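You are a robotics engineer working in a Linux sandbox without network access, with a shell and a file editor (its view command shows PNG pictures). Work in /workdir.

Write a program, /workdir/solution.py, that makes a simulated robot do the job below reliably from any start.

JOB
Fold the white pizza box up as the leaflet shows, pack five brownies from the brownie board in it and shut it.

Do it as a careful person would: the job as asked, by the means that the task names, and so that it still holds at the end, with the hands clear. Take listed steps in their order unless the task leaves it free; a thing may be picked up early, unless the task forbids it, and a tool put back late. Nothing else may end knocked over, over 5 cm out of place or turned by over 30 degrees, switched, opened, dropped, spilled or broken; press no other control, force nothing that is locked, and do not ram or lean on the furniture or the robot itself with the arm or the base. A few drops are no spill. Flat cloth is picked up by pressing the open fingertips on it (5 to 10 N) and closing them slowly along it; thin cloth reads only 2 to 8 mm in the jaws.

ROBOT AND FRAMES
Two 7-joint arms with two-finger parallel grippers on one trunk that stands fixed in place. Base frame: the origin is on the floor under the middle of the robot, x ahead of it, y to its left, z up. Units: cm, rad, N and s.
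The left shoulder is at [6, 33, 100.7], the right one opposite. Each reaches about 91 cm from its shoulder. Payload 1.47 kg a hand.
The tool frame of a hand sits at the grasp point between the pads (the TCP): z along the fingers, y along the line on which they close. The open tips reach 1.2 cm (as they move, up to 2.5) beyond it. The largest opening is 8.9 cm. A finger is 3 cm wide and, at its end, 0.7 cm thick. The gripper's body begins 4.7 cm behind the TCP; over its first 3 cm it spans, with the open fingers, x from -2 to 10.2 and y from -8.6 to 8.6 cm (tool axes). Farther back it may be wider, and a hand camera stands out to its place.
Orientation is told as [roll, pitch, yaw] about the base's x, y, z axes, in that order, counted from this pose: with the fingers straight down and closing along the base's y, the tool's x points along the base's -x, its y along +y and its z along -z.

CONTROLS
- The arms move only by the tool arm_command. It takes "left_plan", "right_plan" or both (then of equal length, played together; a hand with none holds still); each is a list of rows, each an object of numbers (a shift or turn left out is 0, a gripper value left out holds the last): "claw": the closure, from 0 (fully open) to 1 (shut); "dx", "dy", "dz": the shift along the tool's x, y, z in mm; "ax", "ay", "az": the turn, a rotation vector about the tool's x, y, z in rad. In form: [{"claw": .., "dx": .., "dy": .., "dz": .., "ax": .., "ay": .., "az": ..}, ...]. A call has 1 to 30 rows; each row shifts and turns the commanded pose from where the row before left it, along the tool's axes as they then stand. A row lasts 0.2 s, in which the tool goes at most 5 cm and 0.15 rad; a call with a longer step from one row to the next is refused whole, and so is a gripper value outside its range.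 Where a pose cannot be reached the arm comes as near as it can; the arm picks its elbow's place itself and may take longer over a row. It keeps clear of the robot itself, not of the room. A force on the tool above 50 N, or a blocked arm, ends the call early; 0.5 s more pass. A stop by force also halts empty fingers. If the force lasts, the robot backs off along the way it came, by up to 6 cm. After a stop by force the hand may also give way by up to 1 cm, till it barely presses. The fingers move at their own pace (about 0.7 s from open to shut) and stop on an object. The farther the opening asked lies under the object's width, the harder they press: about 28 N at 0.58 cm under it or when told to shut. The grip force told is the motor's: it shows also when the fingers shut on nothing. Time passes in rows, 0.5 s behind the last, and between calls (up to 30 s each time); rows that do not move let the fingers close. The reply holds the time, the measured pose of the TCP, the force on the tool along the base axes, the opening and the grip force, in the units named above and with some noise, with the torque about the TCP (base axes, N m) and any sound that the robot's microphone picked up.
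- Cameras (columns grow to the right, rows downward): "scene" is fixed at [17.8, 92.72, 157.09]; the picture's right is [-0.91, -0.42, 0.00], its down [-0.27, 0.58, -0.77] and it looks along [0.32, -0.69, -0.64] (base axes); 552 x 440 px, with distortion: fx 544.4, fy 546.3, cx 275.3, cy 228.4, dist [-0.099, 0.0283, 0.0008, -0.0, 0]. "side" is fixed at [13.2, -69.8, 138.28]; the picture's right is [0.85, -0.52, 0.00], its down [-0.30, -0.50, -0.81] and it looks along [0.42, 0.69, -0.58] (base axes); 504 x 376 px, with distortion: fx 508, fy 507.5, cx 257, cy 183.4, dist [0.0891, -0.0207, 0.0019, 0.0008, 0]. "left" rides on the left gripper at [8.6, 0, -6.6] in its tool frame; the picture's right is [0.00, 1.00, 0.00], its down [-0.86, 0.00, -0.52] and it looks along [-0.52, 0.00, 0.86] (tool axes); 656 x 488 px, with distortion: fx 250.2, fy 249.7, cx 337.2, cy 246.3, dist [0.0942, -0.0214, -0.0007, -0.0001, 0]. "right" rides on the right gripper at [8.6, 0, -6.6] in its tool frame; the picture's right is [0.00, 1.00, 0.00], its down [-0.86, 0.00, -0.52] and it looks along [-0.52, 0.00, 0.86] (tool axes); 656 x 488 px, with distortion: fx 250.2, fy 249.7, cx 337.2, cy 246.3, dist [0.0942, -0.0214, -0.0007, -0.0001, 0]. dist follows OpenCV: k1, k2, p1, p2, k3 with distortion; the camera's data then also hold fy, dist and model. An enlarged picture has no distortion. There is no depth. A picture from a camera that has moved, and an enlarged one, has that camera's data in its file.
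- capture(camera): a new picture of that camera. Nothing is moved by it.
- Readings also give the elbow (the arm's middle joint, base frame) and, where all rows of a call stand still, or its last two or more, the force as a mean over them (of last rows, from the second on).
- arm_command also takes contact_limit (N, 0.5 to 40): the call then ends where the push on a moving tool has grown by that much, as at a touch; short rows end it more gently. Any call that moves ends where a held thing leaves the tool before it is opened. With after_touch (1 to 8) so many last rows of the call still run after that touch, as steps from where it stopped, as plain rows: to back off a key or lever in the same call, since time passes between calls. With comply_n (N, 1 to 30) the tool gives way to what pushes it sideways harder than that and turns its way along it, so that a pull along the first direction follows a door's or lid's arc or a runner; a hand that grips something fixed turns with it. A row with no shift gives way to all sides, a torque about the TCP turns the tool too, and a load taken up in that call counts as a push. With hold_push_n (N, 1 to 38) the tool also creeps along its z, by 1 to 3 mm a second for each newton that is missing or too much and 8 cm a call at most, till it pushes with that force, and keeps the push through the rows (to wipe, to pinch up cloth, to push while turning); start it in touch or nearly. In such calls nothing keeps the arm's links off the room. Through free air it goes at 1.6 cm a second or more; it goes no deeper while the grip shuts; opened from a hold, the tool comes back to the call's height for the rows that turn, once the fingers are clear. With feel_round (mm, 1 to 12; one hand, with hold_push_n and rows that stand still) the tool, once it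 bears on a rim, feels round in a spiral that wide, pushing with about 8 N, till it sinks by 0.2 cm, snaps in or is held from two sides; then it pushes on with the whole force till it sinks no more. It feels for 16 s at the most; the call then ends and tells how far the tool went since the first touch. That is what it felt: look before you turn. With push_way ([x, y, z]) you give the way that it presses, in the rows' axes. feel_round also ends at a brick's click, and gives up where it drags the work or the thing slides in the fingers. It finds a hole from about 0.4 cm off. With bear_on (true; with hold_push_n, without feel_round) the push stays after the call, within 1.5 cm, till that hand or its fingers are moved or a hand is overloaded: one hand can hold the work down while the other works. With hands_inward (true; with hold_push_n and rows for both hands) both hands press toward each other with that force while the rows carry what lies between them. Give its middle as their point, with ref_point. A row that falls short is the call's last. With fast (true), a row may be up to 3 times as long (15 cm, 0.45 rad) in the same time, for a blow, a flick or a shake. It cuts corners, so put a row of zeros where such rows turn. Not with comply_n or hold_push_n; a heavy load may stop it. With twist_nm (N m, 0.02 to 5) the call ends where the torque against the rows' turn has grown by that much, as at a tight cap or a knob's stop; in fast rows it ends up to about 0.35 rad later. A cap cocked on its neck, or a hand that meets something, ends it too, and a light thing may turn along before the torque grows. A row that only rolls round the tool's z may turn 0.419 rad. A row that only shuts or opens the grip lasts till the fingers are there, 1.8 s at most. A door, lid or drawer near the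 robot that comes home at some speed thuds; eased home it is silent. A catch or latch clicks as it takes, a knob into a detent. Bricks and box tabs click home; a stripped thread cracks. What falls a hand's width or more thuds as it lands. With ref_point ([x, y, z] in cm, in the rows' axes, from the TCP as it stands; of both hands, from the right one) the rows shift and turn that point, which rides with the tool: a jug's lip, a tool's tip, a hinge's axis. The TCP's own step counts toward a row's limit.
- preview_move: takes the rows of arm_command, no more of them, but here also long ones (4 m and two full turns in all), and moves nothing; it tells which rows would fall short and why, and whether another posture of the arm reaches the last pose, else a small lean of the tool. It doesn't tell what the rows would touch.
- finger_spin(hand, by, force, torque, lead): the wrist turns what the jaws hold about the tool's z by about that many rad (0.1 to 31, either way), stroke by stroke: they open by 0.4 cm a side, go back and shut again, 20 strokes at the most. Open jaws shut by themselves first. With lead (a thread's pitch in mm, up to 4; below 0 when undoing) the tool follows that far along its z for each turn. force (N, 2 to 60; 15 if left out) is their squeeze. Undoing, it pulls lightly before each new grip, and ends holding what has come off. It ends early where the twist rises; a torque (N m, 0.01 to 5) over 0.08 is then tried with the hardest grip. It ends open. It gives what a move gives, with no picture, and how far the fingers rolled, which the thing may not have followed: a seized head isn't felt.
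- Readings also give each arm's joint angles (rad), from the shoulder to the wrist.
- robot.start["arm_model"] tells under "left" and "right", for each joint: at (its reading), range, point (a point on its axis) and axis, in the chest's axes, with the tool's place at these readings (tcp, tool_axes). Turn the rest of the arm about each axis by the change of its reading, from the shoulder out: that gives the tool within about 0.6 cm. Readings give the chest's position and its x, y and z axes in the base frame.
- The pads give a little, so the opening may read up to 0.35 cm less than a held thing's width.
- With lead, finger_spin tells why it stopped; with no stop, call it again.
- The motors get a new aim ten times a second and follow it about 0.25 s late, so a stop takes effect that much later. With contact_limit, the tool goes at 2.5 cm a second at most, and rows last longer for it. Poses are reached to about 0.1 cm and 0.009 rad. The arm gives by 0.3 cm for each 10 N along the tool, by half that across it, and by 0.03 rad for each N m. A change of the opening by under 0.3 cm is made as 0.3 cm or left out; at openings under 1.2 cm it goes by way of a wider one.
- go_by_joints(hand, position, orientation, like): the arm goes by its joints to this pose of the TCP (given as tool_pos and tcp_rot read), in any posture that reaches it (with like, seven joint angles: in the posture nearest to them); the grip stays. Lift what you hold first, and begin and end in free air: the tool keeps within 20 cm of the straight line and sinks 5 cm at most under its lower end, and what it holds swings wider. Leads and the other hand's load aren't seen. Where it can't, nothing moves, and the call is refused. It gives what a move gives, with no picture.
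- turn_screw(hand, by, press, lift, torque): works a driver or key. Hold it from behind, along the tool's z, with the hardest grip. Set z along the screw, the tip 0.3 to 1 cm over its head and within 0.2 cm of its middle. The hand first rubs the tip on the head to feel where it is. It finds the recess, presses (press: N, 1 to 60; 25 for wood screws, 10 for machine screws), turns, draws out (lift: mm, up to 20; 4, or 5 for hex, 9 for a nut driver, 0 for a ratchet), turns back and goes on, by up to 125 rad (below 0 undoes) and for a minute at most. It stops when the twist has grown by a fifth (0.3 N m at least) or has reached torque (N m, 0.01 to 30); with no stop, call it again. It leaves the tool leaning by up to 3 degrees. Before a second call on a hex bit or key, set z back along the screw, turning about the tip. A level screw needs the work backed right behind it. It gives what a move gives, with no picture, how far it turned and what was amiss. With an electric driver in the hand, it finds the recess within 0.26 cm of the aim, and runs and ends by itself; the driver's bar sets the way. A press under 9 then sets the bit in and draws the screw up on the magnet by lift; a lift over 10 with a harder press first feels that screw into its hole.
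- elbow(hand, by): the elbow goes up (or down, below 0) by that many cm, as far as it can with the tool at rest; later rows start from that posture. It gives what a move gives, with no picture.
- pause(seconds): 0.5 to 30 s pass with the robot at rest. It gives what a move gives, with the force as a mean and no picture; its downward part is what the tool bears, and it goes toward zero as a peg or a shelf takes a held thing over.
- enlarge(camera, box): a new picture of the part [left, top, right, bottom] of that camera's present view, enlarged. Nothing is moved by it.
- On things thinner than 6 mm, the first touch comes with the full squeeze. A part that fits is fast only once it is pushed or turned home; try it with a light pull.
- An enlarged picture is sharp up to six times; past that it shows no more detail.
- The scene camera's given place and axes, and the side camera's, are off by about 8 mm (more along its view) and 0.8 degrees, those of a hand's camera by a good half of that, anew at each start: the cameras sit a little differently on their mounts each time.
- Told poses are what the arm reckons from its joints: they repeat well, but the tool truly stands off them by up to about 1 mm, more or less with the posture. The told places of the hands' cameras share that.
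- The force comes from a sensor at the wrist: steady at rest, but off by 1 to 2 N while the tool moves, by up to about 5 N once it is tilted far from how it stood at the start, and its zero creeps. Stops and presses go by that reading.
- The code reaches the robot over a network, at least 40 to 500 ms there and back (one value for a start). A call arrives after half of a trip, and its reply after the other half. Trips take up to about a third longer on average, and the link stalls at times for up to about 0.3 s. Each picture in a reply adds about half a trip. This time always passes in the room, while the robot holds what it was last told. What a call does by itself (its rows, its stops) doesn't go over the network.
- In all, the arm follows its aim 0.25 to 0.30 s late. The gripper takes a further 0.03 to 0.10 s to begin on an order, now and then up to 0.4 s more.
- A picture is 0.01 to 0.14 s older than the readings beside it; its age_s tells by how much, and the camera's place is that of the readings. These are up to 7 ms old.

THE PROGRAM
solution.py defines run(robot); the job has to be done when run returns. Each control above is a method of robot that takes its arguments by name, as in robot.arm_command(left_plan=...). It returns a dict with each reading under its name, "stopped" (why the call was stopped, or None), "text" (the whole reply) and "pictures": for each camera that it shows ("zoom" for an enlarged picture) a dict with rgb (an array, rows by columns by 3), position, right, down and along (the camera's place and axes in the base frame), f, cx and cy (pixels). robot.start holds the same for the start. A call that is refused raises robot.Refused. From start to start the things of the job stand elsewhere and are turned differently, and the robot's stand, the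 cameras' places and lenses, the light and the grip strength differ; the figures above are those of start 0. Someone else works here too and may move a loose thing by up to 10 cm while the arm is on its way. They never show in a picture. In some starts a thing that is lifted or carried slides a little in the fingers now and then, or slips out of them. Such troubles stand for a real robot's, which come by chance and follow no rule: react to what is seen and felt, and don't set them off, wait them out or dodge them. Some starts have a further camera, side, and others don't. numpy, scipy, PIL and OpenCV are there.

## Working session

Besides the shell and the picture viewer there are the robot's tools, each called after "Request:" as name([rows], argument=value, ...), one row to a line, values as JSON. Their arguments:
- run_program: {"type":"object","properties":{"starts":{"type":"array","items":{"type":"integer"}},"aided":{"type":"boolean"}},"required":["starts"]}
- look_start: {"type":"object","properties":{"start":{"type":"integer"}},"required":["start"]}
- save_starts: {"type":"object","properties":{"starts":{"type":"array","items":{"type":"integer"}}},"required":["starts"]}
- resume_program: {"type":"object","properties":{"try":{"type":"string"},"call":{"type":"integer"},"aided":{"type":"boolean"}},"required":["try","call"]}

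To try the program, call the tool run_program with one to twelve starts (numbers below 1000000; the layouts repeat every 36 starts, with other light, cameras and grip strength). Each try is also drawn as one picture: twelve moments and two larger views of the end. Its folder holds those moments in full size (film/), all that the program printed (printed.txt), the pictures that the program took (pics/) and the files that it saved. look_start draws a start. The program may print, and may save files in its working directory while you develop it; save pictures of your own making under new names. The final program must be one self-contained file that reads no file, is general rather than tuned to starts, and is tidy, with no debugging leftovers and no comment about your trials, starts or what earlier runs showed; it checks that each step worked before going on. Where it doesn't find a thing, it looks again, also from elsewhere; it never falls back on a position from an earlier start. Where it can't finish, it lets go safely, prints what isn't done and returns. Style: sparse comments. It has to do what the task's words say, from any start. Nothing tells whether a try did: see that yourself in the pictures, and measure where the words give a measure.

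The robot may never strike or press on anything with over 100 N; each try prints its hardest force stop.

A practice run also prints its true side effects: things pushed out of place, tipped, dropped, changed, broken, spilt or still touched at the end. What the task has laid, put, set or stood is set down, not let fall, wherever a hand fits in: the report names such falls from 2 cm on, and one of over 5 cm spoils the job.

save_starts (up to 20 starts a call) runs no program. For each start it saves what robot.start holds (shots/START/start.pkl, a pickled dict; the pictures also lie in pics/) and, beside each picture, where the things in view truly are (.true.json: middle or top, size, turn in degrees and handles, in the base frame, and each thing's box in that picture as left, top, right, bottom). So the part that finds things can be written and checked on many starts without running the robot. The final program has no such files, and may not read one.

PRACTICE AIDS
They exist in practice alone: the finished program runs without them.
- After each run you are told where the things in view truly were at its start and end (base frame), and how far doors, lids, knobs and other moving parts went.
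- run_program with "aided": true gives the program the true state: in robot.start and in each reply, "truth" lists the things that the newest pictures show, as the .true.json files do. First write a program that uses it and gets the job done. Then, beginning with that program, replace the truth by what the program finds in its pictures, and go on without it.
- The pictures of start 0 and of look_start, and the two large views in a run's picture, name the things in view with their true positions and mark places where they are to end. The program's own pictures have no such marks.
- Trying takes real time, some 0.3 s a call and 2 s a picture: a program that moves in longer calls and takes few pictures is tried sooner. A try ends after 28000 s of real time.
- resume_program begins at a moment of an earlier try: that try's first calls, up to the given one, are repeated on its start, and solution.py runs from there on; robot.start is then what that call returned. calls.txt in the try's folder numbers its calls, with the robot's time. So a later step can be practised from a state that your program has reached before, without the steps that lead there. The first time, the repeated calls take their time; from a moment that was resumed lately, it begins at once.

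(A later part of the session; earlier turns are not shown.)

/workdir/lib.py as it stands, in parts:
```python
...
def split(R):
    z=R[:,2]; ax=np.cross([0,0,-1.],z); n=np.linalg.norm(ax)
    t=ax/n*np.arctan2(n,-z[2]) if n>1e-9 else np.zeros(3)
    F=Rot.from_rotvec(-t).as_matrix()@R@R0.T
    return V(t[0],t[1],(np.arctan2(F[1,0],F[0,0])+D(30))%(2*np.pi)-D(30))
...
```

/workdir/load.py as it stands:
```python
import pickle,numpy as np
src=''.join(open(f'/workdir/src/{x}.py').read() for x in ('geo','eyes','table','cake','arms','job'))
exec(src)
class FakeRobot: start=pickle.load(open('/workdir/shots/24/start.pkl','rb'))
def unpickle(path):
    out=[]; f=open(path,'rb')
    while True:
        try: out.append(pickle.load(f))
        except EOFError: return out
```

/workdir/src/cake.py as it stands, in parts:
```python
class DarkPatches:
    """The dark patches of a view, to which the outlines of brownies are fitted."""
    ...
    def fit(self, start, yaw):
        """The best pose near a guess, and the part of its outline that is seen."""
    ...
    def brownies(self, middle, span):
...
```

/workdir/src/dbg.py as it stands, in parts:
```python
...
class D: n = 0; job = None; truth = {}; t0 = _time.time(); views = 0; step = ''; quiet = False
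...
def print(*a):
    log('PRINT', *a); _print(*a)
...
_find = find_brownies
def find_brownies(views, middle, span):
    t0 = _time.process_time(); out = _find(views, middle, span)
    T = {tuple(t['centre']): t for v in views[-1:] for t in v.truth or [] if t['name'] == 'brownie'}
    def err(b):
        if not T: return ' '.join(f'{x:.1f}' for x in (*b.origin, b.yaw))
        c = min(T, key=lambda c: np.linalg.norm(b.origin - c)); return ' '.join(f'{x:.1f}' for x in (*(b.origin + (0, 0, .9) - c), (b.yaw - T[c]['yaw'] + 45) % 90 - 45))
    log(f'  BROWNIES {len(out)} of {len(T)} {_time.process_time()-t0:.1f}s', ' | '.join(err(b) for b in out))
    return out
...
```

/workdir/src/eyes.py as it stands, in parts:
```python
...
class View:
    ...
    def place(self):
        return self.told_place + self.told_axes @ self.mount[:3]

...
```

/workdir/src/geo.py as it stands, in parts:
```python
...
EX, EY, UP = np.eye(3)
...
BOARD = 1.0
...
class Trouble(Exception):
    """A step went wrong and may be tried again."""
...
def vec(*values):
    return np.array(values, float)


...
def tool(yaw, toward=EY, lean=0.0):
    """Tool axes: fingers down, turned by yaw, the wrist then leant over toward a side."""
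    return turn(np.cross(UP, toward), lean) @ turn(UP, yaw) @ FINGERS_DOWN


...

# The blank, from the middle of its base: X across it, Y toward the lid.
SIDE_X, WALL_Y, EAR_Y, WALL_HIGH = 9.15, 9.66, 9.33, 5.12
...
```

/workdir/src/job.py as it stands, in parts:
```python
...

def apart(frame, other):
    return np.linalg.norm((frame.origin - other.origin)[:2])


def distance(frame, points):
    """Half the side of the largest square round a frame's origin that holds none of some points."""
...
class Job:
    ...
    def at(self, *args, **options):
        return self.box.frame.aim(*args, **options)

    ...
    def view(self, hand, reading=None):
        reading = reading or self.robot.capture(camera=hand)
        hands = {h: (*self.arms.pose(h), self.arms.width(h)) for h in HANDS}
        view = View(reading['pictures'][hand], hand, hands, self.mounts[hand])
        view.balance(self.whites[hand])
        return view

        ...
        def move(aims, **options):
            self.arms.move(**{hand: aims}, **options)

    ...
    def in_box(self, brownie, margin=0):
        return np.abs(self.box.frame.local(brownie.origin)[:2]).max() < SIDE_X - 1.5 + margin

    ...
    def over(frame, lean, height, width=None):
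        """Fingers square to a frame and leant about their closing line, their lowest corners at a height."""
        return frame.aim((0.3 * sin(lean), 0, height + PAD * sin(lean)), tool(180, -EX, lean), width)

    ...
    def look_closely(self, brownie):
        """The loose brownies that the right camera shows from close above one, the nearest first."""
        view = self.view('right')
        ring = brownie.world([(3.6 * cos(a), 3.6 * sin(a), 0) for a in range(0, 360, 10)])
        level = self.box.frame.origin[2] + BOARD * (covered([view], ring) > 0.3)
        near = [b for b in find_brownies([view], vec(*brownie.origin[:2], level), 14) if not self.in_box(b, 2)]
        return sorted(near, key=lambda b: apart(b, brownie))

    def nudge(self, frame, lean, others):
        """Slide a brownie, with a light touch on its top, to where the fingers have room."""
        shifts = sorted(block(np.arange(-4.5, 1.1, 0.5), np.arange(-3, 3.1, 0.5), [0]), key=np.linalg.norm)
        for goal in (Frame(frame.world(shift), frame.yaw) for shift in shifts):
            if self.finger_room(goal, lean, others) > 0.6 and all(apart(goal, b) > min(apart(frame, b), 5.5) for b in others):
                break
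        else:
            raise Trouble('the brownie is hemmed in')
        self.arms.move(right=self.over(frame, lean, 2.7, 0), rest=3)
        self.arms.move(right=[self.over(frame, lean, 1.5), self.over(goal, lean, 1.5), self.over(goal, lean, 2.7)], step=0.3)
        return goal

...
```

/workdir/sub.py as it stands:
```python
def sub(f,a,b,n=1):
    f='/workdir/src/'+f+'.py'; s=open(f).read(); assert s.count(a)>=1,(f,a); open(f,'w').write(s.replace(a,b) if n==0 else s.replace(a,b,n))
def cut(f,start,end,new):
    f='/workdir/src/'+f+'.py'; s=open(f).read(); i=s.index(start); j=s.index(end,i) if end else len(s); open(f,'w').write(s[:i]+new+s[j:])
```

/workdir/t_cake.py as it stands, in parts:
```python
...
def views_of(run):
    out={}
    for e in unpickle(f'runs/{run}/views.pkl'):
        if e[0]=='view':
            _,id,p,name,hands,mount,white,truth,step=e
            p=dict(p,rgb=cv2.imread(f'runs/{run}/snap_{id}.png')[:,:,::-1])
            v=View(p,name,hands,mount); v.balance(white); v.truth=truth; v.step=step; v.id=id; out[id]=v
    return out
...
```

```bash
cd /workdir && cat t_cake.py; grep -h "PRINT" runs/0[67]*/log.txt | grep -v "is folded" | cut -c1-110 | sort | uniq -c | sort -rn | head -30; grep -l "left the tool" runs/07*/log.txt
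```

```text
from load import *
import sys,time,glob,json
def views_of(run):
    out={}
    for e in unpickle(f'runs/{run}/views.pkl'):
        if e[0]=='view':
            _,id,p,name,hands,mount,white,truth,step=e
            p=dict(p,rgb=cv2.imread(f'runs/{run}/snap_{id}.png')[:,:,::-1])
            v=View(p,name,hands,mount); v.balance(white); v.truth=truth; v.step=step; v.id=id; out[id]=v
    return out
def report(v,T):
    t0=time.time(); P=DarkPatches(v); out=list(P.brownies(vec(58,-15,75),40))
    s=''
    for f,seen in out:
        c=min(T,key=lambda t:np.linalg.norm(f.origin-t['centre'])); e=f.origin+(0,0,.9)-c['centre']
        r,g,b=np.median(v.at(v.colour,v.project(f.world(P.TOP))),0)
        s+=f" [{np.linalg.norm(e[:2]):.1f} {(f.yaw-c['yaw']+45)%90-45:.0f} s{seen:.2f} {r/g:.1f} {g/v.light:.2f}]"
    vis=sum(P.rim(Frame(np.subtract(t['centre'],(0,0,.9)),t['yaw']))[1].mean()>.9 for t in T)
    return f'{len(out)}/{vis}'+s
if __name__=='__main__':
  if sys.argv[1]=='shots':
    for s in range(36):
        st=pickle.load(open(f'shots/{s}/start.pkl','rb')); T=json.load(open(f'shots/{s}/pics/000_right.true.json')); T=[x for x in T.values() if isinstance(x,list) and x and isinstance(x[0],dict)]; T=T[0] if T else []
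        T=[t for t in T if t['name']=='brownie']
        R=type('R',(),{'start':st}); j=Job(R); v=j.view('right',st)
        if T: print(s,report(v,T))
  else:
    for id,v in views_of(sys.argv[1]).items():
        T=[t for t in v.truth or [] if t['name']=='brownie']
        if T and 'pack' in v.step: print(id,report(v,T))
     14 PRINT pack a brownie: something is in the way of the fingers
     11 PRINT fold the near wing up: the near wing slipped off the finger
      7 PRINT fold the near side up: the near side slipped off the finger
      5 PRINT pack a brownie: stopped in row 1 (right hand): the arm was blocked (forearm on something outside)
      4 PRINT pack a brownie: stopped in row 5 (right hand): the arm was blocked (forearm on something outside)
      4 PRINT fold the near wing up: stopped in row 8 (right hand): the arm was blocked (hand on something outside)
      3 PRINT Stopped: could not pack five brownies. Not done: pack five brownies, shut the lid
      2 PRINT pack a brownie: the brownie is not in the fingers
      2 PRINT Stopped: could not fold the near wing up. Not done: near wing up, far wing up, back wall up, pack five b
      2 PRINT Stopped: could not fold the flap up. Not done: flap up, near wing up, far wing up, back wall up, pack fi
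      1 PRINT pack a brownie: stopped in row 3 (right hand): the arm was blocked (forearm on something outside)
      1 PRINT pack a brownie: something is in the way of the brownie
      1 PRINT pack a brownie: a place could not be reached
      1 PRINT move the box to a free place: stopped in row 5 (left hand): the force on the tool passed its limit at 50
      1 PRINT lock the front wall: stopped in row 29 (left hand): the force on the tool passed its limit at 50 N (the 
      1 PRINT fold the near wing up: the edge of the near wing was not felt
      1 PRINT fold the flap up: stopped in row 1 (right hand): the force on the tool passed its limit at 50 N (the rea
      1 PRINT fold the far side up: the far side slipped off the finger
      1 PRINT fold the far side up: stopped in row 2 (right hand): the force on the tool passed its limit at 50 N (the
      1 PRINT Stopped: stopped in row 4 (right hand): the arm was blocked. Not done: pack five brownies, shut the lid
      1 PRINT Stopped: could not move the box to a free place. Not done: lay it out, near side up, far side up, near f
      1 PRINT Stopped: could not lock the front wall. Not done: front wall up and locked, make room for the lid, back 
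      1 PRINT Stopped: could not clear the front of the blank. Not done: lay it out, near side up, far side up, near f
runs/070_start0/log.txt
runs/070_start14/log.txt
runs/070_start20/log.txt
runs/070_start31/log.txt
runs/070_start35/log.txt
runs/070_start4/log.txt
runs/070_start5/log.txt
runs/072_start13/log.txt
runs/072_start2/log.txt
runs/072_start4/log.txt
runs/073_start37/log.txt
runs/073_start42/log.txt
runs/073_start43/log.txt
runs/073_start44/log.txt
runs/073_start45/log.txt
runs/073_start52/log.txt
runs/073_start53/log.txt
```

```bash
cd /workdir && for d in runs/07[03]*; do awk -v d=$d '/^== /{st=$2} /left the tool/{print d, st, substr($0,1,110)}' $d/log.txt; done | awk '{print $2}' | sort | uniq -c; grep -B6 -A8 "not in the fingers" runs/0[67]*/log.txt | cut -c1-170 | head -50
cat > t_level.py <<'E'
from t_cake import *
rows=[]
for run in sorted(x.split('/')[1] for x in glob.glob('runs/073*')):
    V=views_of(run)
    for id,v in V.items():
        T=[t for t in v.truth or [] if t['name']=='brownie']
        if not T or 'pack' not in v.step or v.place[2]>95: continue
        c=min(T,key=lambda t:np.linalg.norm(np.subtract(t['centre'],v.place)[:2]+(8,0)))
        P=DarkPatches(v); sc=[]
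        for dz in (-1,-.5,0,.5,1):
            o=[(f,s) for f,s in P.brownies(vec(*c['centre'][:2],c['centre'][2]-.9+dz),4)]
            sc.append(max([s for f,s in o],default=0))
        rows.append((round(v.place[2]-75),*sc))
        if run.endswith('44') and int(id[:3])>320: break
rows=np.array(rows); np.set_printoptions(precision=2,suppress=True,linewidth=200)
for h in np.unique(rows[:,0]):
    r=rows[rows[:,0]==h]; print(h,len(r),r[:,1:].mean(0),'margin vs -1',np.sort(r[:,3]-r[:,1])[:4],'vs +1',np.sort(r[:,3]-r[:,5])[:4])
E
python3 t_level.py
```

```text
     12 14
      1 15
     14 7
runs/065_start13/log.txt-[339] 585 r(11.87 -23.89 1.30) F(0 -0 0) w6.00  
runs/065_start13/log.txt-[340] 587 r(11.90 -23.87 1.34) F(1 -0 1) w3.68 g1.6  
runs/065_start13/log.txt-[341] 588 r(11.78 -23.81 2.45) F(-0 0 -0) w3.68 g1.3  
runs/065_start13/log.txt-[342] 589 r(11.81 -23.80 6.83) F(-0 -0 -0) w3.68 g1.3  
runs/065_start13/log.txt-[343] 591 r(2.66 -8.72 6.74) F(-0 -0 -0) w3.61  stopped in row 7 (right hand): the held thing left the tool; the commanded pose is now the
runs/065_start13/log.txt-[344] 593 l(2.93 17.26 17.23) F(0 0 -0) w0.00 r(-5.28 3.91 7.09) F(0 0 0) w3.61  
runs/065_start13/log.txt:PRINT pack a brownie: the brownie is not in the fingers
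runs/065_start13/log.txt-[345] 594 l(2.90 17.44 17.46) F(0 0 -0) w0.00 r(-5.55 3.98 7.39) F(0 -0 -0) w5.13  
runs/065_start13/log.txt-[346] 596 l(2.87 17.57 18.25) F(0 0 0) w0.00 r(-5.84 4.07 14.28) F(-0 -0 -0) w5.13  
runs/065_start13/log.txt-[347] 597 r(-6.38 -1.87 20.19) F(-0 0 -0) w0.00  
runs/065_start13/log.txt-  LOOK True 109/138 0.1s at [55.2   0.49 74.05] -6.3 true ([55.2, 0.6, 74.1], -6.0) bw=14!18 fbe=89 ffe=90 fs=89 fW=89 flap=51 fw=88 iw=95 lid=2 
runs/065_start13/log.txt-  BROWNIES 4 of 5 0.2s -0.1 -0.2 0.1 0.4 | 0.0 -0.2 0.1 0.7 | -0.1 -0.2 0.1 -1.1 | 0.0 -0.2 0.1 -0.3
runs/065_start13/log.txt-[349] 600 r(13.83 -27.00 20.23) F(-0 0 -0) w0.00  
runs/065_start13/log.txt-  BROWNIES 5 of 5 0.2s 0.5 -0.9 0.8 -0.7 | 0.4 -0.9 0.8 0.0 | 0.3 -1.0 0.8 1.5 | 0.5 -0.7 1.1 -3.6 | 0.5 -1.0 0.8 0.2
runs/065_start13/log.txt-[351] 603 r(6.45 -15.37 7.22) F(-0 -0 -0) w6.00  
--
runs/070_start31/log.txt-  COVERED 0.917
runs/070_start31/log.txt-  BROWNIES 2 of 5 0.1s 0.0 -0.0 0.1 -1.7 | 0.1 -0.0 0.1 0.0
runs/070_start31/log.txt-[314] 578 r(5.10 -40.82 3.53) F(-0 -0 0) w6.01  
runs/070_start31/log.txt-[315] 579 r(5.08 -40.80 1.30) F(0 0 0) w6.01  
runs/070_start31/log.txt-[316] 581 r(5.08 -40.81 1.30) F(0 0 -0) w3.59  
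runs/070_start31/log.txt-[317] 582 r(5.13 -40.76 2.45) F(0 0 -0) w3.59  
runs/070_start31/log.txt:PRINT pack a brownie: the brownie is not in the fingers
runs/070_start31/log.txt-[318] 583 l(2.78 16.74 17.39) F(0 0 0) w0.00 r(5.05 -40.83 2.44) F(0 0 -0) w5.08  
runs/070_start31/log.txt-[319] 585 l(2.65 16.67 18.02) F(-0 0 0) w0.00 r(4.95 -40.87 13.89) F(-0 0 -1) w5.08  
runs/070_start31/log.txt-[320] 588 r(1.11 -2.28 19.96) F(-0 0 -0) w0.00   Er[24,-20,120,0.6,0.7,0.2]
runs/070_start31/log.txt-  LOOK True 134/165 0.2s at [49.96 10.42 74.06] -4.3 true ([49.9, 10.3, 74.1], -4.0) bw=18 fbe=86 ffe=90 fs=90 fW=92 flap=53!48 fw=86 iw=90!98 li
runs/070_start31/log.txt-  BROWNIES 2 of 5 0.2s 0.2 -0.0 0.1 -1.3 | 0.2 -0.1 0.1 -0.7
runs/070_start31/log.txt-[322] 591 r(4.84 -38.36 19.94) F(0 -0 -0) w0.00   Er[14,-32,129,0.1,0.1,0.0]
runs/070_start31/log.txt-  BROWNIES 3 of 5 0.3s 0.2 -0.1 0.1 -0.2 | 0.2 -0.1 0.1 -0.5 | 0.2 -0.0 0.1 -0.4
runs/070_start31/log.txt-[324] 595 r(12.25 -39.74 6.99) F(0 0 0) w6.01   Er[21,-32,126,0.1,0.4,-0.0]
11.0 11 [0.48 0.8  0.59 0.31 0.  ] margin vs -1 [-0.01  0.    0.08  0.09] vs +1 [0.   0.57 0.61 0.61]
12.0 42 [0.45 0.73 0.82 0.49 0.03] margin vs -1 [0.   0.14 0.22 0.24] vs +1 [0.   0.45 0.46 0.49]
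13.0 1 [0.48 0.82 0.86 0.48 0.  ] margin vs -1 [0.38] vs +1 [0.86]
14.0 2 [0.63 0.9  0.79 0.54 0.48] margin vs -1 [0.09 0.23] vs +1 [0.25 0.37]
15.0 46 [0.59 0.84 0.84 0.59 0.2 ] margin vs -1 [-0.05 -0.02  0.03  0.09] vs +1 [0.21 0.23 0.24 0.27]
16.0 12 [0.62 0.81 0.82 0.62 0.36] margin vs -1 [0.04 0.06 0.11 0.14] vs +1 [0.24 0.26 0.28 0.31]
18.0 2 [0.81 0.95 0.87 0.59 0.47] margin vs -1 [0.05 0.08] vs +1 [0.4 0.4]
```

```bash
cd /workdir && for d in runs/07[03]*; do awk -v d=${d#runs/} '/^== /{st=$2} st>=14 && /left the tool/{print d, substr(p,1,70); print "     ", substr($0,1,75); getline; print "     ", substr($0,1,100)} {p=$0}' $d/log.txt; done
```

```text
070_start20 [233] 463 r(5.25 3.80 3.39) F(0 -0 0) w3.59 g2.1  
      [234] 464 r(5.24 3.81 1.25) F(1 -0 2) w3.59 g2.0  stopped in row 5 (right h
      [235] 466 l(2.93 16.63 16.88) F(-0 -0 0) w0.00 r(5.07 3.88 1.26) F(-0 -0 -0) w3.59 g1.9  
070_start20 [246] 481 r(24.51 -29.46 1.47) F(-0 0 -0) w6.00  
      [247] 483 r(24.47 -29.46 1.46) F(-0 -0 -0) w3.69 g2.8  stopped in row 5 (ri
      [248] 484 l(2.88 16.97 16.86) F(-0 -0 0) w0.00 r(24.48 -29.46 1.46) F(-0 -0 -0) w3.65 g2.0  
070_start20 [295] 558 r(14.72 -35.51 1.36) F(-0 0 0) w6.00  
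      [296] 560 r(14.74 -35.51 1.38) F(0 -0 0) w3.84  stopped in row 5 (right han
      [297] 562 l(2.92 16.88 16.85) F(-0 -0 0) w0.00 r(14.65 -35.62 1.46) F(-0 -0 -0) w3.72 g1.6  stopped 
070_start20 [297] 562 l(2.92 16.88 16.85) F(-0 -0 0) w0.00 r(14.65 -35.62 1.46) F(
      [298] 562 l(2.92 16.88 16.84) F(-0 -0 0) w0.00 r(14.65 -35.62 1.46) F(-0 -0
      PRINT pack a brownie: a place could not be reached
070_start31 [298] 555 r(5.83 -33.24 1.32) F(-0 -0 0) w6.01   Er[20,-29,126,0.3,0.3
      [299] 556 r(5.74 -33.30 1.31) F(-0 -0 0) w3.67 g2.2  stopped in row 5 (righ
      [300] 558 l(2.92 16.88 17.13) F(-0 0 -0) w0.00 r(5.75 -33.29 1.32) F(-0 -0 0) w3.67 g1.8  
070_start31 [327] 598 r(12.12 -39.77 1.31) F(-0 -0 -0) w6.01  
      [328] 600 r(12.09 -39.75 1.37) F(-0 -0 -0) w3.80  stopped in row 5 (right h
      [329] 601 l(2.67 16.75 18.03) F(-0 1 0) w0.00 r(12.12 -39.75 1.36) F(0 -0 2) w3.57 g2.3  
070_start31 [349] 632 r(-2.97 -3.06 2.87) F(-0 -0 -0) w3.57 g2.2  
      [350] 634 r(-2.99 -3.04 0.70) F(0 0 0) w3.57 g2.2  stopped in row 5 (right 
      [351] 635 l(2.70 16.73 18.04) F(-0 1 0) w0.00 r(-3.08 -3.11 0.70) F(0 -0 0) w3.57 g2.1  
070_start35 [308] 575 l(0.21 -0.56 7.26) F(-9 10 22) w0.00 |r F(1 -3 8)  
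      [309] 576 r(-0.03 -14.49 9.88) F(-0 -0 -1) w5.98 flap=92 lid=88 stopped in 
      [310] 577 l(0.05 -0.85 6.28) F(-1 0 1) w0.00 r(-0.04 -16.37 12.63) F(-0 0 -0) w5.98 bw=90 
070_start5 [260] 493 r(15.35 -30.74 1.35) F(0 0 0) w6.01  
      [261] 495 r(15.39 -30.75 1.43) F(0 -0 0) w3.72  stopped in row 5 (right han
      [262] 498 l(3.16 16.90 16.92) F(-0 -0 0) w0.00 r(15.28 -30.77 1.43) F(-0 0 1) w3.59 g1.0  
070_start5 [279] 521 r(13.60 -37.76 1.40) F(-1 0 -0) w6.01  
      [280] 523 r(13.55 -37.77 1.45) F(-0 0 2) w3.64 g3.9  stopped in row 5 (righ
      [281] 525 l(3.11 16.88 16.92) F(-0 -0 0) w0.00 r(13.55 -37.80 1.45) F(-0 0 0) w3.59 g1.8  
073_start53 [264] 494 r(25.18 -21.35 1.40) F(-0 0 1) w5.99  
      [265] 497 r(25.21 -21.34 1.45) F(-0 -0 2) w3.59 g2.0  stopped in row 5 (rig
      [266] 498 l(3.16 16.98 17.03) F(0 0 0) w0.00 r(25.16 -21.31 1.43) F(-1 0 2) w3.59 g2.1  stopped in r
```

```bash
cd /workdir && cat > /tmp/e.py <<'E'
import sys; sys.path.insert(0,'/workdir')
from sub import *
cut('cake','def find_brownies',None,'''def find_brownies(views, middle, span, levels=(0,)):
    """Frames at the foot of the brownies within span of a place; levels: their heights over it, the likeliest first."""
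    kept = []
    found = [(frame, seen - 0.12 * rank) for patches in map(DarkPatches, views) for rank, level in enumerate(levels)
             for frame, seen in patches.brownies(middle + level * UP, span)]
    for frame, _ in sorted(found, key=lambda fit: -fit[1]):
        if all(apart(frame, other) > 3 for other in kept):
            kept.append(frame)
    return kept
''')
cut('job','        view = self.view(\'right\')\n        ring =','    def nudge','''        near = find_brownies([self.view('right')], vec(*brownie.origin[:2], self.box.frame.origin[2]), 14, (BOARD, 0))
        return sorted((b for b in near if not self.in_box(b, 2)), key=lambda b: apart(b, brownie))

''')
sub('job',"self.over(goal, lean, 2.7)], step=0.3)","self.over(goal, lean, 2.7)], step=0.3, touch=5)")
sub('job','''def apart(frame, other):
    return np.linalg.norm((frame.origin - other.origin)[:2])


''','')
sub('geo','''# The blank, from''','''def apart(frame, other):
    return np.linalg.norm((frame.origin - other.origin)[:2])


# The blank, from''')
sub('dbg','''def find_brownies(views, middle, span):
    t0 = _time.process_time(); out = _find(views, middle, span)''','''def find_brownies(views, *a):
    t0 = _time.process_time(); out = _find(views, *a)''')
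E
python3 /tmp/e.py; cat load.py; cat > t_level.py <<'E'
from t_cake import *
from collections import Counter
C=Counter()
for run in sorted(x.split('/')[1] for x in glob.glob('runs/073*')+glob.glob('runs/070*')):
    V=views_of(run)
    for id,v in V.items():
        T=[t for t in v.truth or [] if t['name']=='brownie']
        if not T or 'pack' not in v.step or v.place[2]>95: continue
        c=min(T,key=lambda t:np.linalg.norm(np.subtract(t['centre'],v.place)[:2]+(8,0)))
        foot=np.subtract(c['centre'],(0,0,.9))
        for kind,lv in (('board',(0,-1)),('table',(1,0))):
            for b in find_brownies([v],foot,14,lv):
                t=min(T,key=lambda t:np.linalg.norm(b.origin-t['centre']))
                if t['centre'][2]<75.5: continue
                C[kind,'target' if t is c else 'other','high' if v.place[2]>88.5 else 'low',abs(b.origin[2]-foot[2])<.1]+=1
        if run.endswith('44') and int(id[:3])>320: break
for k in sorted(C): print(k,C[k])
E
python3 t_level.py
```

```text
import pickle,numpy as np
src=''.join(open(f'/workdir/src/{x}.py').read() for x in ('geo','eyes','table','cake','arms','job'))
exec(src)
class FakeRobot: start=pickle.load(open('/workdir/shots/24/start.pkl','rb'))
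def unpickle(path):
    out=[]; f=open(path,'rb')
    while True:
        try: out.append(pickle.load(f))
        except EOFError: return out
('board', 'other', 'high', np.False_) 16
('board', 'other', 'high', np.True_) 70
('board', 'other', 'low', np.False_) 5
('board', 'other', 'low', np.True_) 41
('board', 'target', 'high', np.False_) 3
('board', 'target', 'high', np.True_) 92
('board', 'target', 'low', np.True_) 52
('table', 'other', 'high', np.False_) 6
('table', 'other', 'high', np.True_) 76
('table', 'other', 'low', np.True_) 41
('table', 'target', 'high', np.True_) 95
('table', 'target', 'low', np.True_) 52
```

```bash
cd /workdir && sed -i 's/seen - 0.12 \* rank/seen - 0.18 * rank/' src/cake.py && cat > src/patch.py <<'E'
_pt = Job.press_tabs
def press_tabs(s):
    if not getattr(D, 'once', 0):
        D.once = 1
        axes, x = tool(270, vec(-0.5, 1, 0), 35), -6.8
        s.arms.move(left=[s.at((-4, 6, 13), tool(200), 0), s.at((x, -3, 10), axes)])
        s.arms.move(left=s.at((x, -9.4, 7.2), axes), step=1, trim=True)
        s.arms.move(left=s.at((x + .7, -9.7, 7.2), axes), step=.3, touch=4)
        s.arms.move(left=s.at((x + 2.7, -9.7, 7.2), axes), step=.3, touch=4)
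        s.arms.move(left=s.at((x, -9.4, 7.2), axes), step=1)
        raise Trouble('test')
    _pt(s)
Job.press_tabs = press_tabs
E
./M from=073_start51:7 last=8
```

```text
resume 073_start51 call 98
Tue Dec 29 08:39:50 2026
```

Request:
resume_program(try="073_start51", call=98, aided=true)

```text
start 51: the program ran to its end; ended at 266 s after 54 calls; force stops 0; side effects: none; picture: runs/075_start51/film.png
truly, at the start (base frame, cm): white pizza box middle [58.3, 2.5, 74.1], turned -8.0 degrees; brownie middle [79.0, -31.3, 75.9], turned -88.0 degrees; white pizza box inside top [58.4, 2.7, 74.3], turned -8.0 degrees; brownie middle [70.3, -27.9, 75.9], turned -92.0 degrees; brownie middle [61.8, -28.2, 75.9], turned -90.0 degrees; brownie middle [62.1, -35.6, 75.9], turned -83.0 degrees; brownie middle [70.6, -35.3, 75.9], turned -85.0 degrees; white pizza box left side middle [46.7, 4.1, 74.1], turned to 0.0 degrees (shut 90.0, open 0.0); white pizza box left back ear middle [48.4, 16.2, 74.1], turned to 0.0 degrees (shut 90.0, open 0.0); white pizza box back wall middle [60.0, 14.7, 74.1], turned to -0.0 degrees (shut 90.0, open 0.0); white pizza box left front ear middle [45.1, -8.0, 74.1], turned to -0.0 degrees (shut 90.0, open 0.0); white pizza box left lid wing middle [51.0, 28.0, 74.1], turned to 0.0 degrees (shut 90.0, open 0.0); white pizza box front wall middle [56.7, -9.6, 74.1], turned to -0.0 degrees (shut 90.0, open 0.0); white pizza box lid middle [61.6, 26.3, 74.1], turned to 0.0 degrees (shut 90.0, open 0.0); white pizza box wall top middle [56.3, -12.4, 74.1], turned to -0.0 degrees (shut 90.0, open 0.0); white pizza box right side middle [69.9, 1.0, 74.1], turned to 0.0 degrees (shut 90.0, open 0.0)
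truly, at the end (base frame, cm): white pizza box middle [53.6, 1.0, 74.2], turned 0.0 degrees; brownie middle [79.0, -31.3, 75.9], turned -88.0 degrees; white pizza box inside top [53.6, 1.2, 74.3], turned 0.0 degrees; brownie middle [70.3, -27.9, 75.9], turned -92.0 degrees; brownie middle [61.8, -28.2, 75.9], turned -90.0 degrees; brownie middle [62.1, -35.6, 75.9], turned -83.0 degrees; brownie middle [70.6, -35.3, 75.9], turned -85.0 degrees; white pizza box wall top middle [53.5, -8.3, 79.3], turned to 80.9 degrees (shut 90.0, open 0.0); white pizza box front wall middle [53.5, -8.7, 76.7], turned to 89.5 degrees (shut 90.0, open 0.0); white pizza box right front ear middle [59.8, -8.4, 76.7], turned to 89.6 degrees (shut 90.0, open 0.0); white pizza box inner wall middle [53.5, -8.0, 76.8], turned to 98.2 degrees (shut 90.0, open 0.0); white pizza box right back ear middle [62.9, 13.1, 76.7], turned to -0.7 degrees (shut 90.0, open 0.0); white pizza box back wall middle [53.7, 13.2, 74.2], turned to -0.1 degrees (shut 90.0, open 0.0); white pizza box left front ear middle [47.3, -8.3, 76.8], turned to 89.6 degrees (shut 90.0, open 0.0); white pizza box lid middle [53.8, 24.9, 74.1], turned to 0.0 degrees (shut 90.0, open 0.0); white pizza box left back ear middle [44.5, 13.3, 76.7], turned to -0.5 degrees (shut 90.0, open 0.0)
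truly, parts that move: white pizza box left side turns from 90 (shut) to 0 (open) degrees: 0 at the start, 0 to 141.7 on the way, 88.8 at the end; white pizza box left back ear turns from 90 (shut) to 0 (open) degrees: 0 at the start, -14.7 to 0 on the way, -0.5 at the end; white pizza box back wall turns from 90 (shut) to 0 (open) degrees: -0 at the start, -0.7 to -0 on the way, -0.1 at the end; white pizza box left front ear turns from 90 (shut) to 0 (open) degrees: -0 at the start, -14.8 to 147 on the way, 89.6 at the end; white pizza box left lid wing turns from 90 (shut) to 0 (open) degrees: 0 at the start, 0 to 0.1 on the way, 0.1 at the end; white pizza box front wall turns from 90 (shut) to 0 (open) degrees: -0 at the start, -0 to 90.8 on the way, 89.5 at the end; white pizza box lid turns from 90 (shut) to 0 (open) degrees: 0 at the start, 0 to 0.2 on the way, 0 at the end; white pizza box wall top turns from 90 (shut) to 0 (open) degrees: -0 at the start, -0 to 97.3 on the way, 80.9 at the end
lock the front wall: test
```

```bash
cd /workdir && rm src/patch.py; tail -n +11 runs/075_start51/log.txt | cut -c1-170
```

```text
[108] 193 r(-4.73 -5.68 2.83) F(-1 -1 6) w8.96 wt=74  Er[14,-15,123,1.3,0.6,-0.6]
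[109] 194 r(-4.80 -5.87 2.42) F(-1 0 5) w8.96 ffe=91 iw=29 nfe=92 ns=89 wt=90 
[110] 198 r(-0.87 -11.48 2.83) F(-3 2 3) w8.87 g0.7 fw=86 nfe=89  Er[20,-20,123,0.8,0.5,-0.2]
[111] 199 r(-0.61 -9.43 3.62) F(-2 1 3) w5.05 g0.7  
[112] 200 r(0.27 -8.48 2.63) F(-3 0 5) w3.32 g2.9 fw=90 iw=39 wt=97 
[113] 202 r(1.06 -8.39 1.06) F(-2 -0 0) w3.13 g2.6 iw=54 stopped in row 3 (right hand): the held thing left the tool; the commanded pose is now the
[114] 203 l(9.41 5.58 3.02) F(3 -1 -1) w0.31 g19.3 r(1.11 -8.42 1.04) F(-3 1 3) w3.07 g1.9  
[115] 206 r(1.24 -8.64 1.00) F(-4 -1 2) w2.17 g18.3 |l F(4 1 -2) iw=80 wt=84 
[116] 207 r(1.27 -9.14 1.01) F(-5 2 4) w1.80 g17.1 |l F(5 -2 -2) iw=92 wt=77 
[117] 209 r(1.26 -9.50 1.01) F(-5 4 3) w1.67 g13.8 |l F(4 -4 -3) iw=97 wt=74 
[118] 211 r(1.37 -9.82 0.99) F(-5 5 4) w0.99 g21.8 |l F(5 -5 -2) iw=107 
[119] 212 r(1.23 -9.33 0.98) F(-4 -1 3) w0.96 g22.0  
[120] 213 l(9.47 5.75 3.11) F(0 -0 -0) w3.47  
[121] 214 l(9.46 5.84 10.06) F(-0 -0 -1) w3.47   El[26,40,122,-0.5,0.6,0.7]
[122] 220 l(-6.84 -2.83 10.00) F(0 -0 -0) w0.00   El[11,30,130,0.1,0.0,0.4]
[123] 222 l(-6.87 -9.28 7.24) F(0 0 -1) w0.00  
[124] 224 l(-6.05 -9.72 7.23) F(0 -0 0) w0.00   El[16,28,128,0.2,0.2,0.5]
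[125] 226 l(-4.38 -9.69 7.22) F(-0 0 -0) w0.00  stopped in row 7 (left hand): the force on the tool changed by as much as was asked (hand 
[126] 227 l(-6.80 -9.37 7.24) F(0 -0 0) w0.00  
PRINT lock the front wall: test
[127] 228 l(-6.78 -9.37 7.24) F(-0 -0 0) w0.00 r(1.89 -9.79 1.23) F(-0 0 -0) w2.45 iw=103 
[128] 230 l(-6.85 -9.29 13.99) F(0 -0 0) w0.00 r(2.25 -10.01 14.26) F(-0 -0 0) w2.45   El[10,30,130,0.2,-0.0,0.4]
[129] 233 l(3.09 17.00 16.98) F(0 0 0) w0.00 r(3.43 -15.22 17.25) F(-0 0 0) w0.00   El[17,33,128,-0.1,0.2,0.2]
  LOOK True 238/320 1.0s at [54.64  9.98 74.01] -1.6 true ([54.7, 10.0, 74.2], -2.0) ffe=90 fs=91 fw=90 iw=100 nfe=90 ns=89 wt=85!76
[132] 237 r(1.57 -9.50 2.74) F(-0 0 0) w3.47  
[133] 238 r(1.25 -9.42 2.65) F(1 -1 4) w0.96 g22.1 wt=77 
[134] 242 l(-6.85 -3.03 9.98) F(0 -0 0) w0.00  
[135] 244 l(-6.88 -9.42 7.25) F(0 -0 0) w0.00  
[136] 245 l(-6.87 -9.39 5.67) F(-3 1 10) w0.00  
[137] 246 l(-6.86 -9.39 5.64) F(-4 1 18) w0.00  
[138] 247 l(-6.84 -9.37 5.61) F(-3 1 24) w0.00 iw=100 wt=80  heard: click, click
[139] 248 l(-6.82 -2.99 10.88) F(0 0 -0) w0.00   El[11,30,130,0.1,0.0,0.3]
[140] 250 r(1.31 -9.45 2.61) F(1 -0 0) w3.44  
[141] 251 r(1.34 -9.47 10.06) F(0 -0 0) w3.44  
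[142] 255 l(3.15 16.96 16.89) F(-0 0 -0) w0.00 r(3.01 -15.12 16.99) F(0 -0 -0) w0.00   El[17,32,128,-0.0,0.2,0.2]
  LOOK True 266/325 1.1s at [54.42  9.9  74.01] -1.6 true ([54.5, 9.9, 74.2], -2.0) ffe=90 fs=89 fw=89 iw=100 nfe=90 ns=89 wt=86!80
== 8 make room for the lid call 144 robot 255s real 303s
[145] 259 r(1.14 -9.44 2.51) F(0 0 -0) w3.47  
[146] 260 r(1.24 -9.32 2.53) F(-0 -0 0) w0.96 g21.7  
   BOX MOVED [54.5, 9.9, 74.2] -2.0 -> [53.6, 1.0, 74.2] -1.0
[147] 262 r(0.78 -18.21 2.51) F(-1 -0 0) w0.96 g21.9  
[148] 263 r(1.21 -9.32 2.51) F(-0 -0 0) w3.44  
[149] 264 r(1.24 -9.29 10.00) F(-0 -0 0) w3.44  
[150] 266 l(3.10 16.90 16.91) F(-0 0 -0) w0.00 r(3.01 -14.98 17.06) F(0 -1 0) w0.00   Er[17,-27,128,0.6,0.3,-0.3]
  LOOK True 269/325 0.4s at [53.56  1.   74.01] -0.4 true ([53.6, 1.0, 74.2], 0.0) ffe=90 fs=89 fw=89 iw=99 nfe=90 ns=89 wt=90!81
== end call 152 robot 266s real 316s
```

```bash
cd /workdir
./M
```

```text
Tue Dec 29 08:45:55 2026
```

Request:
run_program(starts=[38,49,55,57,58,59,60,61,64,65,66,68], aided=true)

```text
start 38: the program ran to its end; ended at 717 s after 394 calls; force stops 0; side effects: none; picture: runs/076_start38/film.png
truly, at the start (base frame, cm): white pizza box middle [59.1, -8.1, 74.2], turned -6.0 degrees; brownie middle [77.0, -35.7, 76.1], turned 65.0 degrees; white pizza box inside top [59.2, -7.9, 74.3], turned -6.0 degrees; brownie middle [69.7, -31.4, 76.1], turned 62.0 degrees; brownie middle [65.9, -37.7, 76.1], turned 56.0 degrees; brownie middle [60.5, -30.3, 76.2], turned 59.0 degrees; brownie middle [73.2, -42.1, 76.0], turned 57.0 degrees; white pizza box left back ear middle [48.7, 5.1, 74.2], turned to -0.0 degrees (shut 90.0, open 0.0); white pizza box back wall middle [60.3, 4.1,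 74.2], turned to 0.0 degrees (shut 90.0, open 0.0); white pizza box left side middle [47.5, -7.0, 74.2], turned to -0.0 degrees (shut 90.0, open 0.0); white pizza box left lid wing middle [50.8, 17.1, 74.2], turned to -0.0 degrees (shut 90.0, open 0.0); white pizza box inner wall middle [57.4, -26.0, 74.2], turned to -0.0 degrees (shut 90.0, open 0.0); brownie board middle [67.8, -34.6, 74.7], turned 59.0 degrees; white pizza box lid middle [61.5, 15.7, 74.2], turned to 0.0 degrees (shut 90.0, open 0.0); white pizza box wall top middle [57.7, -23.1, 74.2], turned to -0.0 degrees (shut 90.0, open 0.0); white pizza box right back ear middle [72.0, 2.9, 74.2], turned to 0.0 degrees (shut 90.0, open 0.0)
truly, at the end (base frame, cm): white pizza box middle [53.2, 0.9, 74.1], turned -1.0 degrees; brownie middle [58.1, 4.7, 75.2], turned 89.0 degrees; white pizza box inside top [53.2, 1.1, 74.3], turned -1.0 degrees; brownie middle [56.0, -2.0, 75.2], turned 89.0 degrees; brownie middle [53.0, 4.9, 75.2], turned 89.0 degrees; brownie middle [50.2, -2.3, 75.2], turned 89.0 degrees; brownie middle [48.1, 5.0, 75.2], turned 89.0 degrees; white pizza box wall top middle [53.1, -8.4, 79.3], turned to 82.3 degrees (shut 90.0, open 0.0); white pizza box front wall middle [53.1, -8.7, 76.7], turned to 89.5 degrees (shut 90.0, open 0.0); white pizza box inner wall middle [53.1, -8.0, 76.8], turned to 96.8 degrees (shut 90.0, open 0.0); white pizza box right front ear middle [59.3, -8.5, 76.7], turned to 89.6 degrees (shut 90.0, open 0.0); white pizza box lid flap middle [53.1, -7.7, 76.5], turned to 88.2 degrees (shut 90.0, open 0.0); white pizza box back wall middle [53.4, 10.6, 76.7], turned to 90.0 degrees (shut 90.0, open 0.0); white pizza box right back ear middle [59.7, 10.2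, 76.7], turned to 89.6 degrees (shut 90.0, open 0.0); white pizza box left front ear middle [46.8, -8.3, 76.7], turned to 89.6 degrees (shut 90.0, open 0.0); white pizza box left back ear middle [47.1, 10.4, 76.7], turned to 89.6 degrees (shut 90.0, open 0.0)
truly, parts that move: white pizza box left back ear turns from 90 (shut) to 0 (open) degrees: -0 at the start, -13.3 to 153.4 on the way, 89.6 at the end; white pizza box back wall turns from 90 (shut) to 0 (open) degrees: 0 at the start, -0.6 to 90 on the way, 90 at the end; white pizza box left side turns from 90 (shut) to 0 (open) degrees: -0 at the start, -0 to 141 on the way, 89.4 at the end; white pizza box left lid wing turns from 90 (shut) to 0 (open) degrees: -0 at the start, -0 to 158.6 on the way, 92 at the end; white pizza box inner wall turns from 90 (shut) to 0 (open) degrees: -0 at the start, -0 to 108.3 on the way, 96.8 at the end; white pizza box lid turns from 90 (shut) to 0 (open) degrees: 0 at the start, -1.3 to 92.1 on the way, 92.1 at the end; white pizza box wall top turns from 90 (shut) to 0 (open) degrees: -0 at the start, -0 to 96.9 on the way, 82.3 at the end; white pizza box right back ear turns from 90 (shut) to 0 (open) degrees: 0 at the start, -8.7 to 153 on the way, 89.6 at the end
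pack a brownie: the brownie is not in the fingers
The box is folded, holds five brownies and is shut.

start 49: the program ran to its end; ended at 711 s after 368 calls; force stops 0; side effects: none; picture: runs/076_start49/film.png
truly, at the start (base frame, cm): white pizza box middle [64.8, -1.0, 74.2], turned -3.0 degrees; brownie middle [64.7, -25.4, 76.1], turned 71.0 degrees; white pizza box inside top [64.8, -0.8, 74.3], turned -3.0 degrees; brownie middle [79.5, -34.5, 76.0], turned 69.0 degrees; brownie middle [74.0, -24.7, 76.1], turned 73.0 degrees; brownie middle [71.5, -31.7, 76.0], turned 67.0 degrees; brownie middle [82.0, -27.5, 76.1], turned 76.0 degrees; white pizza box left side middle [53.1, -0.5, 74.2], turned to -0.0 degrees (shut 90.0, open 0.0); white pizza box left back ear middle [53.6, 11.7, 74.2], turned to 0.0 degrees (shut 90.0, open 0.0); white pizza box left front ear middle [52.5, -12.7, 74.2], turned to -0.0 degrees (shut 90.0, open 0.0); white pizza box back wall middle [65.3, 11.2, 74.2], turned to 0.0 degrees (shut 90.0, open 0.0); white pizza box front wall middle [64.2, -13.2, 74.2], turned to 0.0 degrees (shut 90.0, open 0.0); white pizza box left lid wing middle [55.2, 23.7, 74.2], turned to 0.0 degrees (shut 90.0, open 0.0); white pizza box wall top middle [64.1, -16.1, 74.2], turned to -0.0 degrees (shut 90.0, open 0.0); white pizza box lid middle [65.9, 22.9, 74.2], turned to 0.0 degrees (shut 90.0, open 0.0); white pizza box inner wall middle [63.9, -19.0, 74.1], turned to -0.0 degrees (shut 90.0, open 0.0)
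truly, at the end (base frame, cm): white pizza box middle [56.1, 1.3, 74.1], turned -1.0 degrees; brownie middle [61.1, 5.3, 75.2], turned 89.0 degrees; white pizza box inside top [56.1, 1.5, 74.3], turned -1.0 degrees; brownie middle [58.8, -1.5, 75.2], turned 89.0 degrees; white pizza box wall top middle [55.9, -8.0, 79.3], turned to 81.7 degrees (shut 90.0, open 0.0); white pizza box front wall middle [55.9, -8.3, 76.7], turned to 89.5 degrees (shut 90.0, open 0.0); white pizza box inner wall middle [55.9, -7.6, 76.8], turned to 97.4 degrees (shut 90.0, open 0.0); white pizza box right front ear middle [62.2, -8.1, 76.7], turned to 89.6 degrees (shut 90.0, open 0.0); white pizza box back wall middle [56.2, 11.1, 76.7], turned to 87.7 degrees (shut 90.0, open 0.0); white pizza box lid flap middle [55.9, -7.2, 76.5], turned to 85.4 degrees (shut 90.0, open 0.0); white pizza box right back ear middle [62.5, 10.6, 76.7], turned to 89.5 degrees (shut 90.0, open 0.0); white pizza box left front ear middle [49.7, -7.9, 76.7], turned to 89.6 degrees (shut 90.0, open 0.0); white pizza box left back ear middle [49.9, 10.8, 76.7], turned to 89.7 degrees (shut 90.0, open 0.0); white pizza box lid middle [56.1, 2.1, 78.9], turned to 94.4 degrees (shut 90.0, open 0.0); white pizza box right side middle [65.2, 1.2, 76.7], turned to 89.6 degrees (shut 90.0, open 0.0); white pizza box right lid wing middle [64.6, 1.7, 76.9], turned to 93.6 degrees (shut 90.0, open 0.0)
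truly, parts that move: white pizza box left side turns from 90 (shut) to 0 (open) degrees: -0 at the start, -0.1 to 141.7 on the way, 89.6 at the end; white pizza box left back ear turns from 90 (shut) to 0 (open) degrees: 0 at the start, -14.9 to 157 on the way, 89.7 at the end; white pizza box left front ear turns from 90 (shut) to 0 (open) degrees: -0 at the start, -14.9 to 148.6 on the way, 89.6 at the end; white pizza box back wall turns from 90 (shut) to 0 (open) degrees: 0 at the start, -0.8 to 87.7 on the way, 87.7 at the end; white pizza box front wall turns from 90 (shut) to 0 (open) degrees: 0 at the start, 0 to 90.6 on the way, 89.5 at the end; white pizza box left lid wing turns from 90 (shut) to 0 (open) degrees: 0 at the start, -0.5 to 160.4 on the way, 93.5 at the end; white pizza box wall top turns from 90 (shut) to 0 (open) degrees: -0 at the start, -0 to 97.1 on the way, 81.7 at the end; white pizza box lid turns from 90 (shut) to 0 (open) degrees: 0 at the start, -1.2 to 94.4 on the way, 94.4 at the end
The box is folded, holds five brownies and is shut.

start 55: the program ran to its end; ended at 36 s after 20 calls; force stops 0; side effects: none; picture: runs/076_start55/film.png
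truly, at the start (base frame, cm): white pizza box middle [63.3, 17.9, 74.2], turned 5.0 degrees; brownie middle [62.4, -17.5, 75.9], turned 108.0 degrees; white pizza box inside top [63.3, 18.1, 74.3], turned 5.0 degrees; brownie middle [72.6, -22.3, 75.9], turned 104.0 degrees; brownie middle [70.6, -15.2, 75.9], turned 111.0 degrees; brownie middle [55.3, -23.4, 75.9], turned 106.0 degrees; brownie middle [64.4, -24.6, 75.9], turned 102.0 degrees; brownie board middle [63.4, -21.1, 74.5], turned 106.0 degrees; white pizza box left side middle [51.6, 16.9, 74.2], turned to 0.0 degrees (shut 90.0, open 0.0); white pizza box left front ear middle [52.7, 4.7, 74.2], turned to -0.0 degrees (shut 90.0, open 0.0); white pizza box left back ear middle [50.6, 29.0, 74.2], turned to 0.0 degrees (shut 90.0, open 0.0); white pizza box front wall middle [64.4, 5.7, 74.2], turned to -0.0 degrees (shut 90.0, open 0.0); white pizza box wall top middle [64.6, 2.8, 74.2], turned to 0.0 degrees (shut 90.0, open 0.0); white pizza box inner wall middle [64.9, 0.0, 74.2], turned to 0.0 degrees (shut 90.0, open 0.0); white pizza box back wall middle [62.2, 30.1, 74.2], turned to 0.0 degrees (shut 90.0, open 0.0); white pizza box left lid wing middle [50.5, 41.1, 74.2], turned to 0.0 degrees (shut 90.0, open 0.0)
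truly, at the end (base frame, cm): white pizza box middle [63.3, 17.9, 74.2], turned 5.0 degrees; brownie middle [62.4, -17.5, 75.9], turned 108.0 degrees; white pizza box inside top [63.3, 18.1, 74.3], turned 5.0 degrees; brownie middle [72.6, -22.3, 75.9], turned 104.0 degrees; brownie middle [70.6, -15.2, 75.9], turned 111.0 degrees; brownie middle [55.3, -23.4, 75.9], turned 106.0 degrees; brownie middle [64.4, -24.6, 75.9], turned 102.0 degrees; white pizza box front wall middle [64.4, 5.7, 74.2], turned to -0.0 degrees (shut 90.0, open 0.0); white pizza box wall top middle [64.6, 2.8, 74.2], turned to 0.0 degrees (shut 90.0, open 0.0); white pizza box left side middle [51.6, 16.9, 74.2], turned to 0.0 degrees (shut 90.0, open 0.0); white pizza box left front ear middle [52.7, 4.7, 74.2], turned to -0.0 degrees (shut 90.0, open 0.0); white pizza box inner wall middle [64.9, 0.0, 74.2], turned to 0.0 degrees (shut 90.0, open 0.0); white pizza box right side middle [75.0, 18.9, 74.2], turned to 0.0 degrees (shut 90.0, open 0.0); white pizza box right front ear middle [76.0, 6.7, 74.2], turned to -0.0 degrees (shut 90.0, open 0.0); white pizza box left back ear middle [50.6, 29.0, 74.2], turned to 0.0 degrees (shut 90.0, open 0.0); white pizza box back wall middle [62.2, 30.1, 74.2], turned to 0.0 degrees (shut 90.0, open 0.0)
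truly, parts that move: white pizza box left side turns from 90 (shut) to 0 (open) degrees: 0 at the start, 0 to 0 on the way, 0 at the end; white pizza box left front ear turns from 90 (shut) to 0 (open) degrees: -0 at the start, -0 to -0 on the way, -0 at the end; white pizza box left back ear turns from 90 (shut) to 0 (open) degrees: 0 at the start, 0 to 0 on the way, 0 at the end; white pizza box front wall turns from 90 (shut) to 0 (open) degrees: -0 at the start, -0 to -0 on the way, -0 at the end; white pizza box wall top turns from 90 (shut) to 0 (open) degrees: 0 at the start, 0 to 0 on the way, 0 at the end; white pizza box inner wall turns from 90 (shut) to 0 (open) degrees: 0 at the start, 0 to 0 on the way, 0 at the end; white pizza box back wall turns from 90 (shut) to 0 (open) degrees: 0 at the start, 0 to 0 on the way, 0 at the end; white pizza box left lid wing turns from 90 (shut) to 0 (open) degrees: 0 at the start, 0 to 0 on the way, 0 at the end
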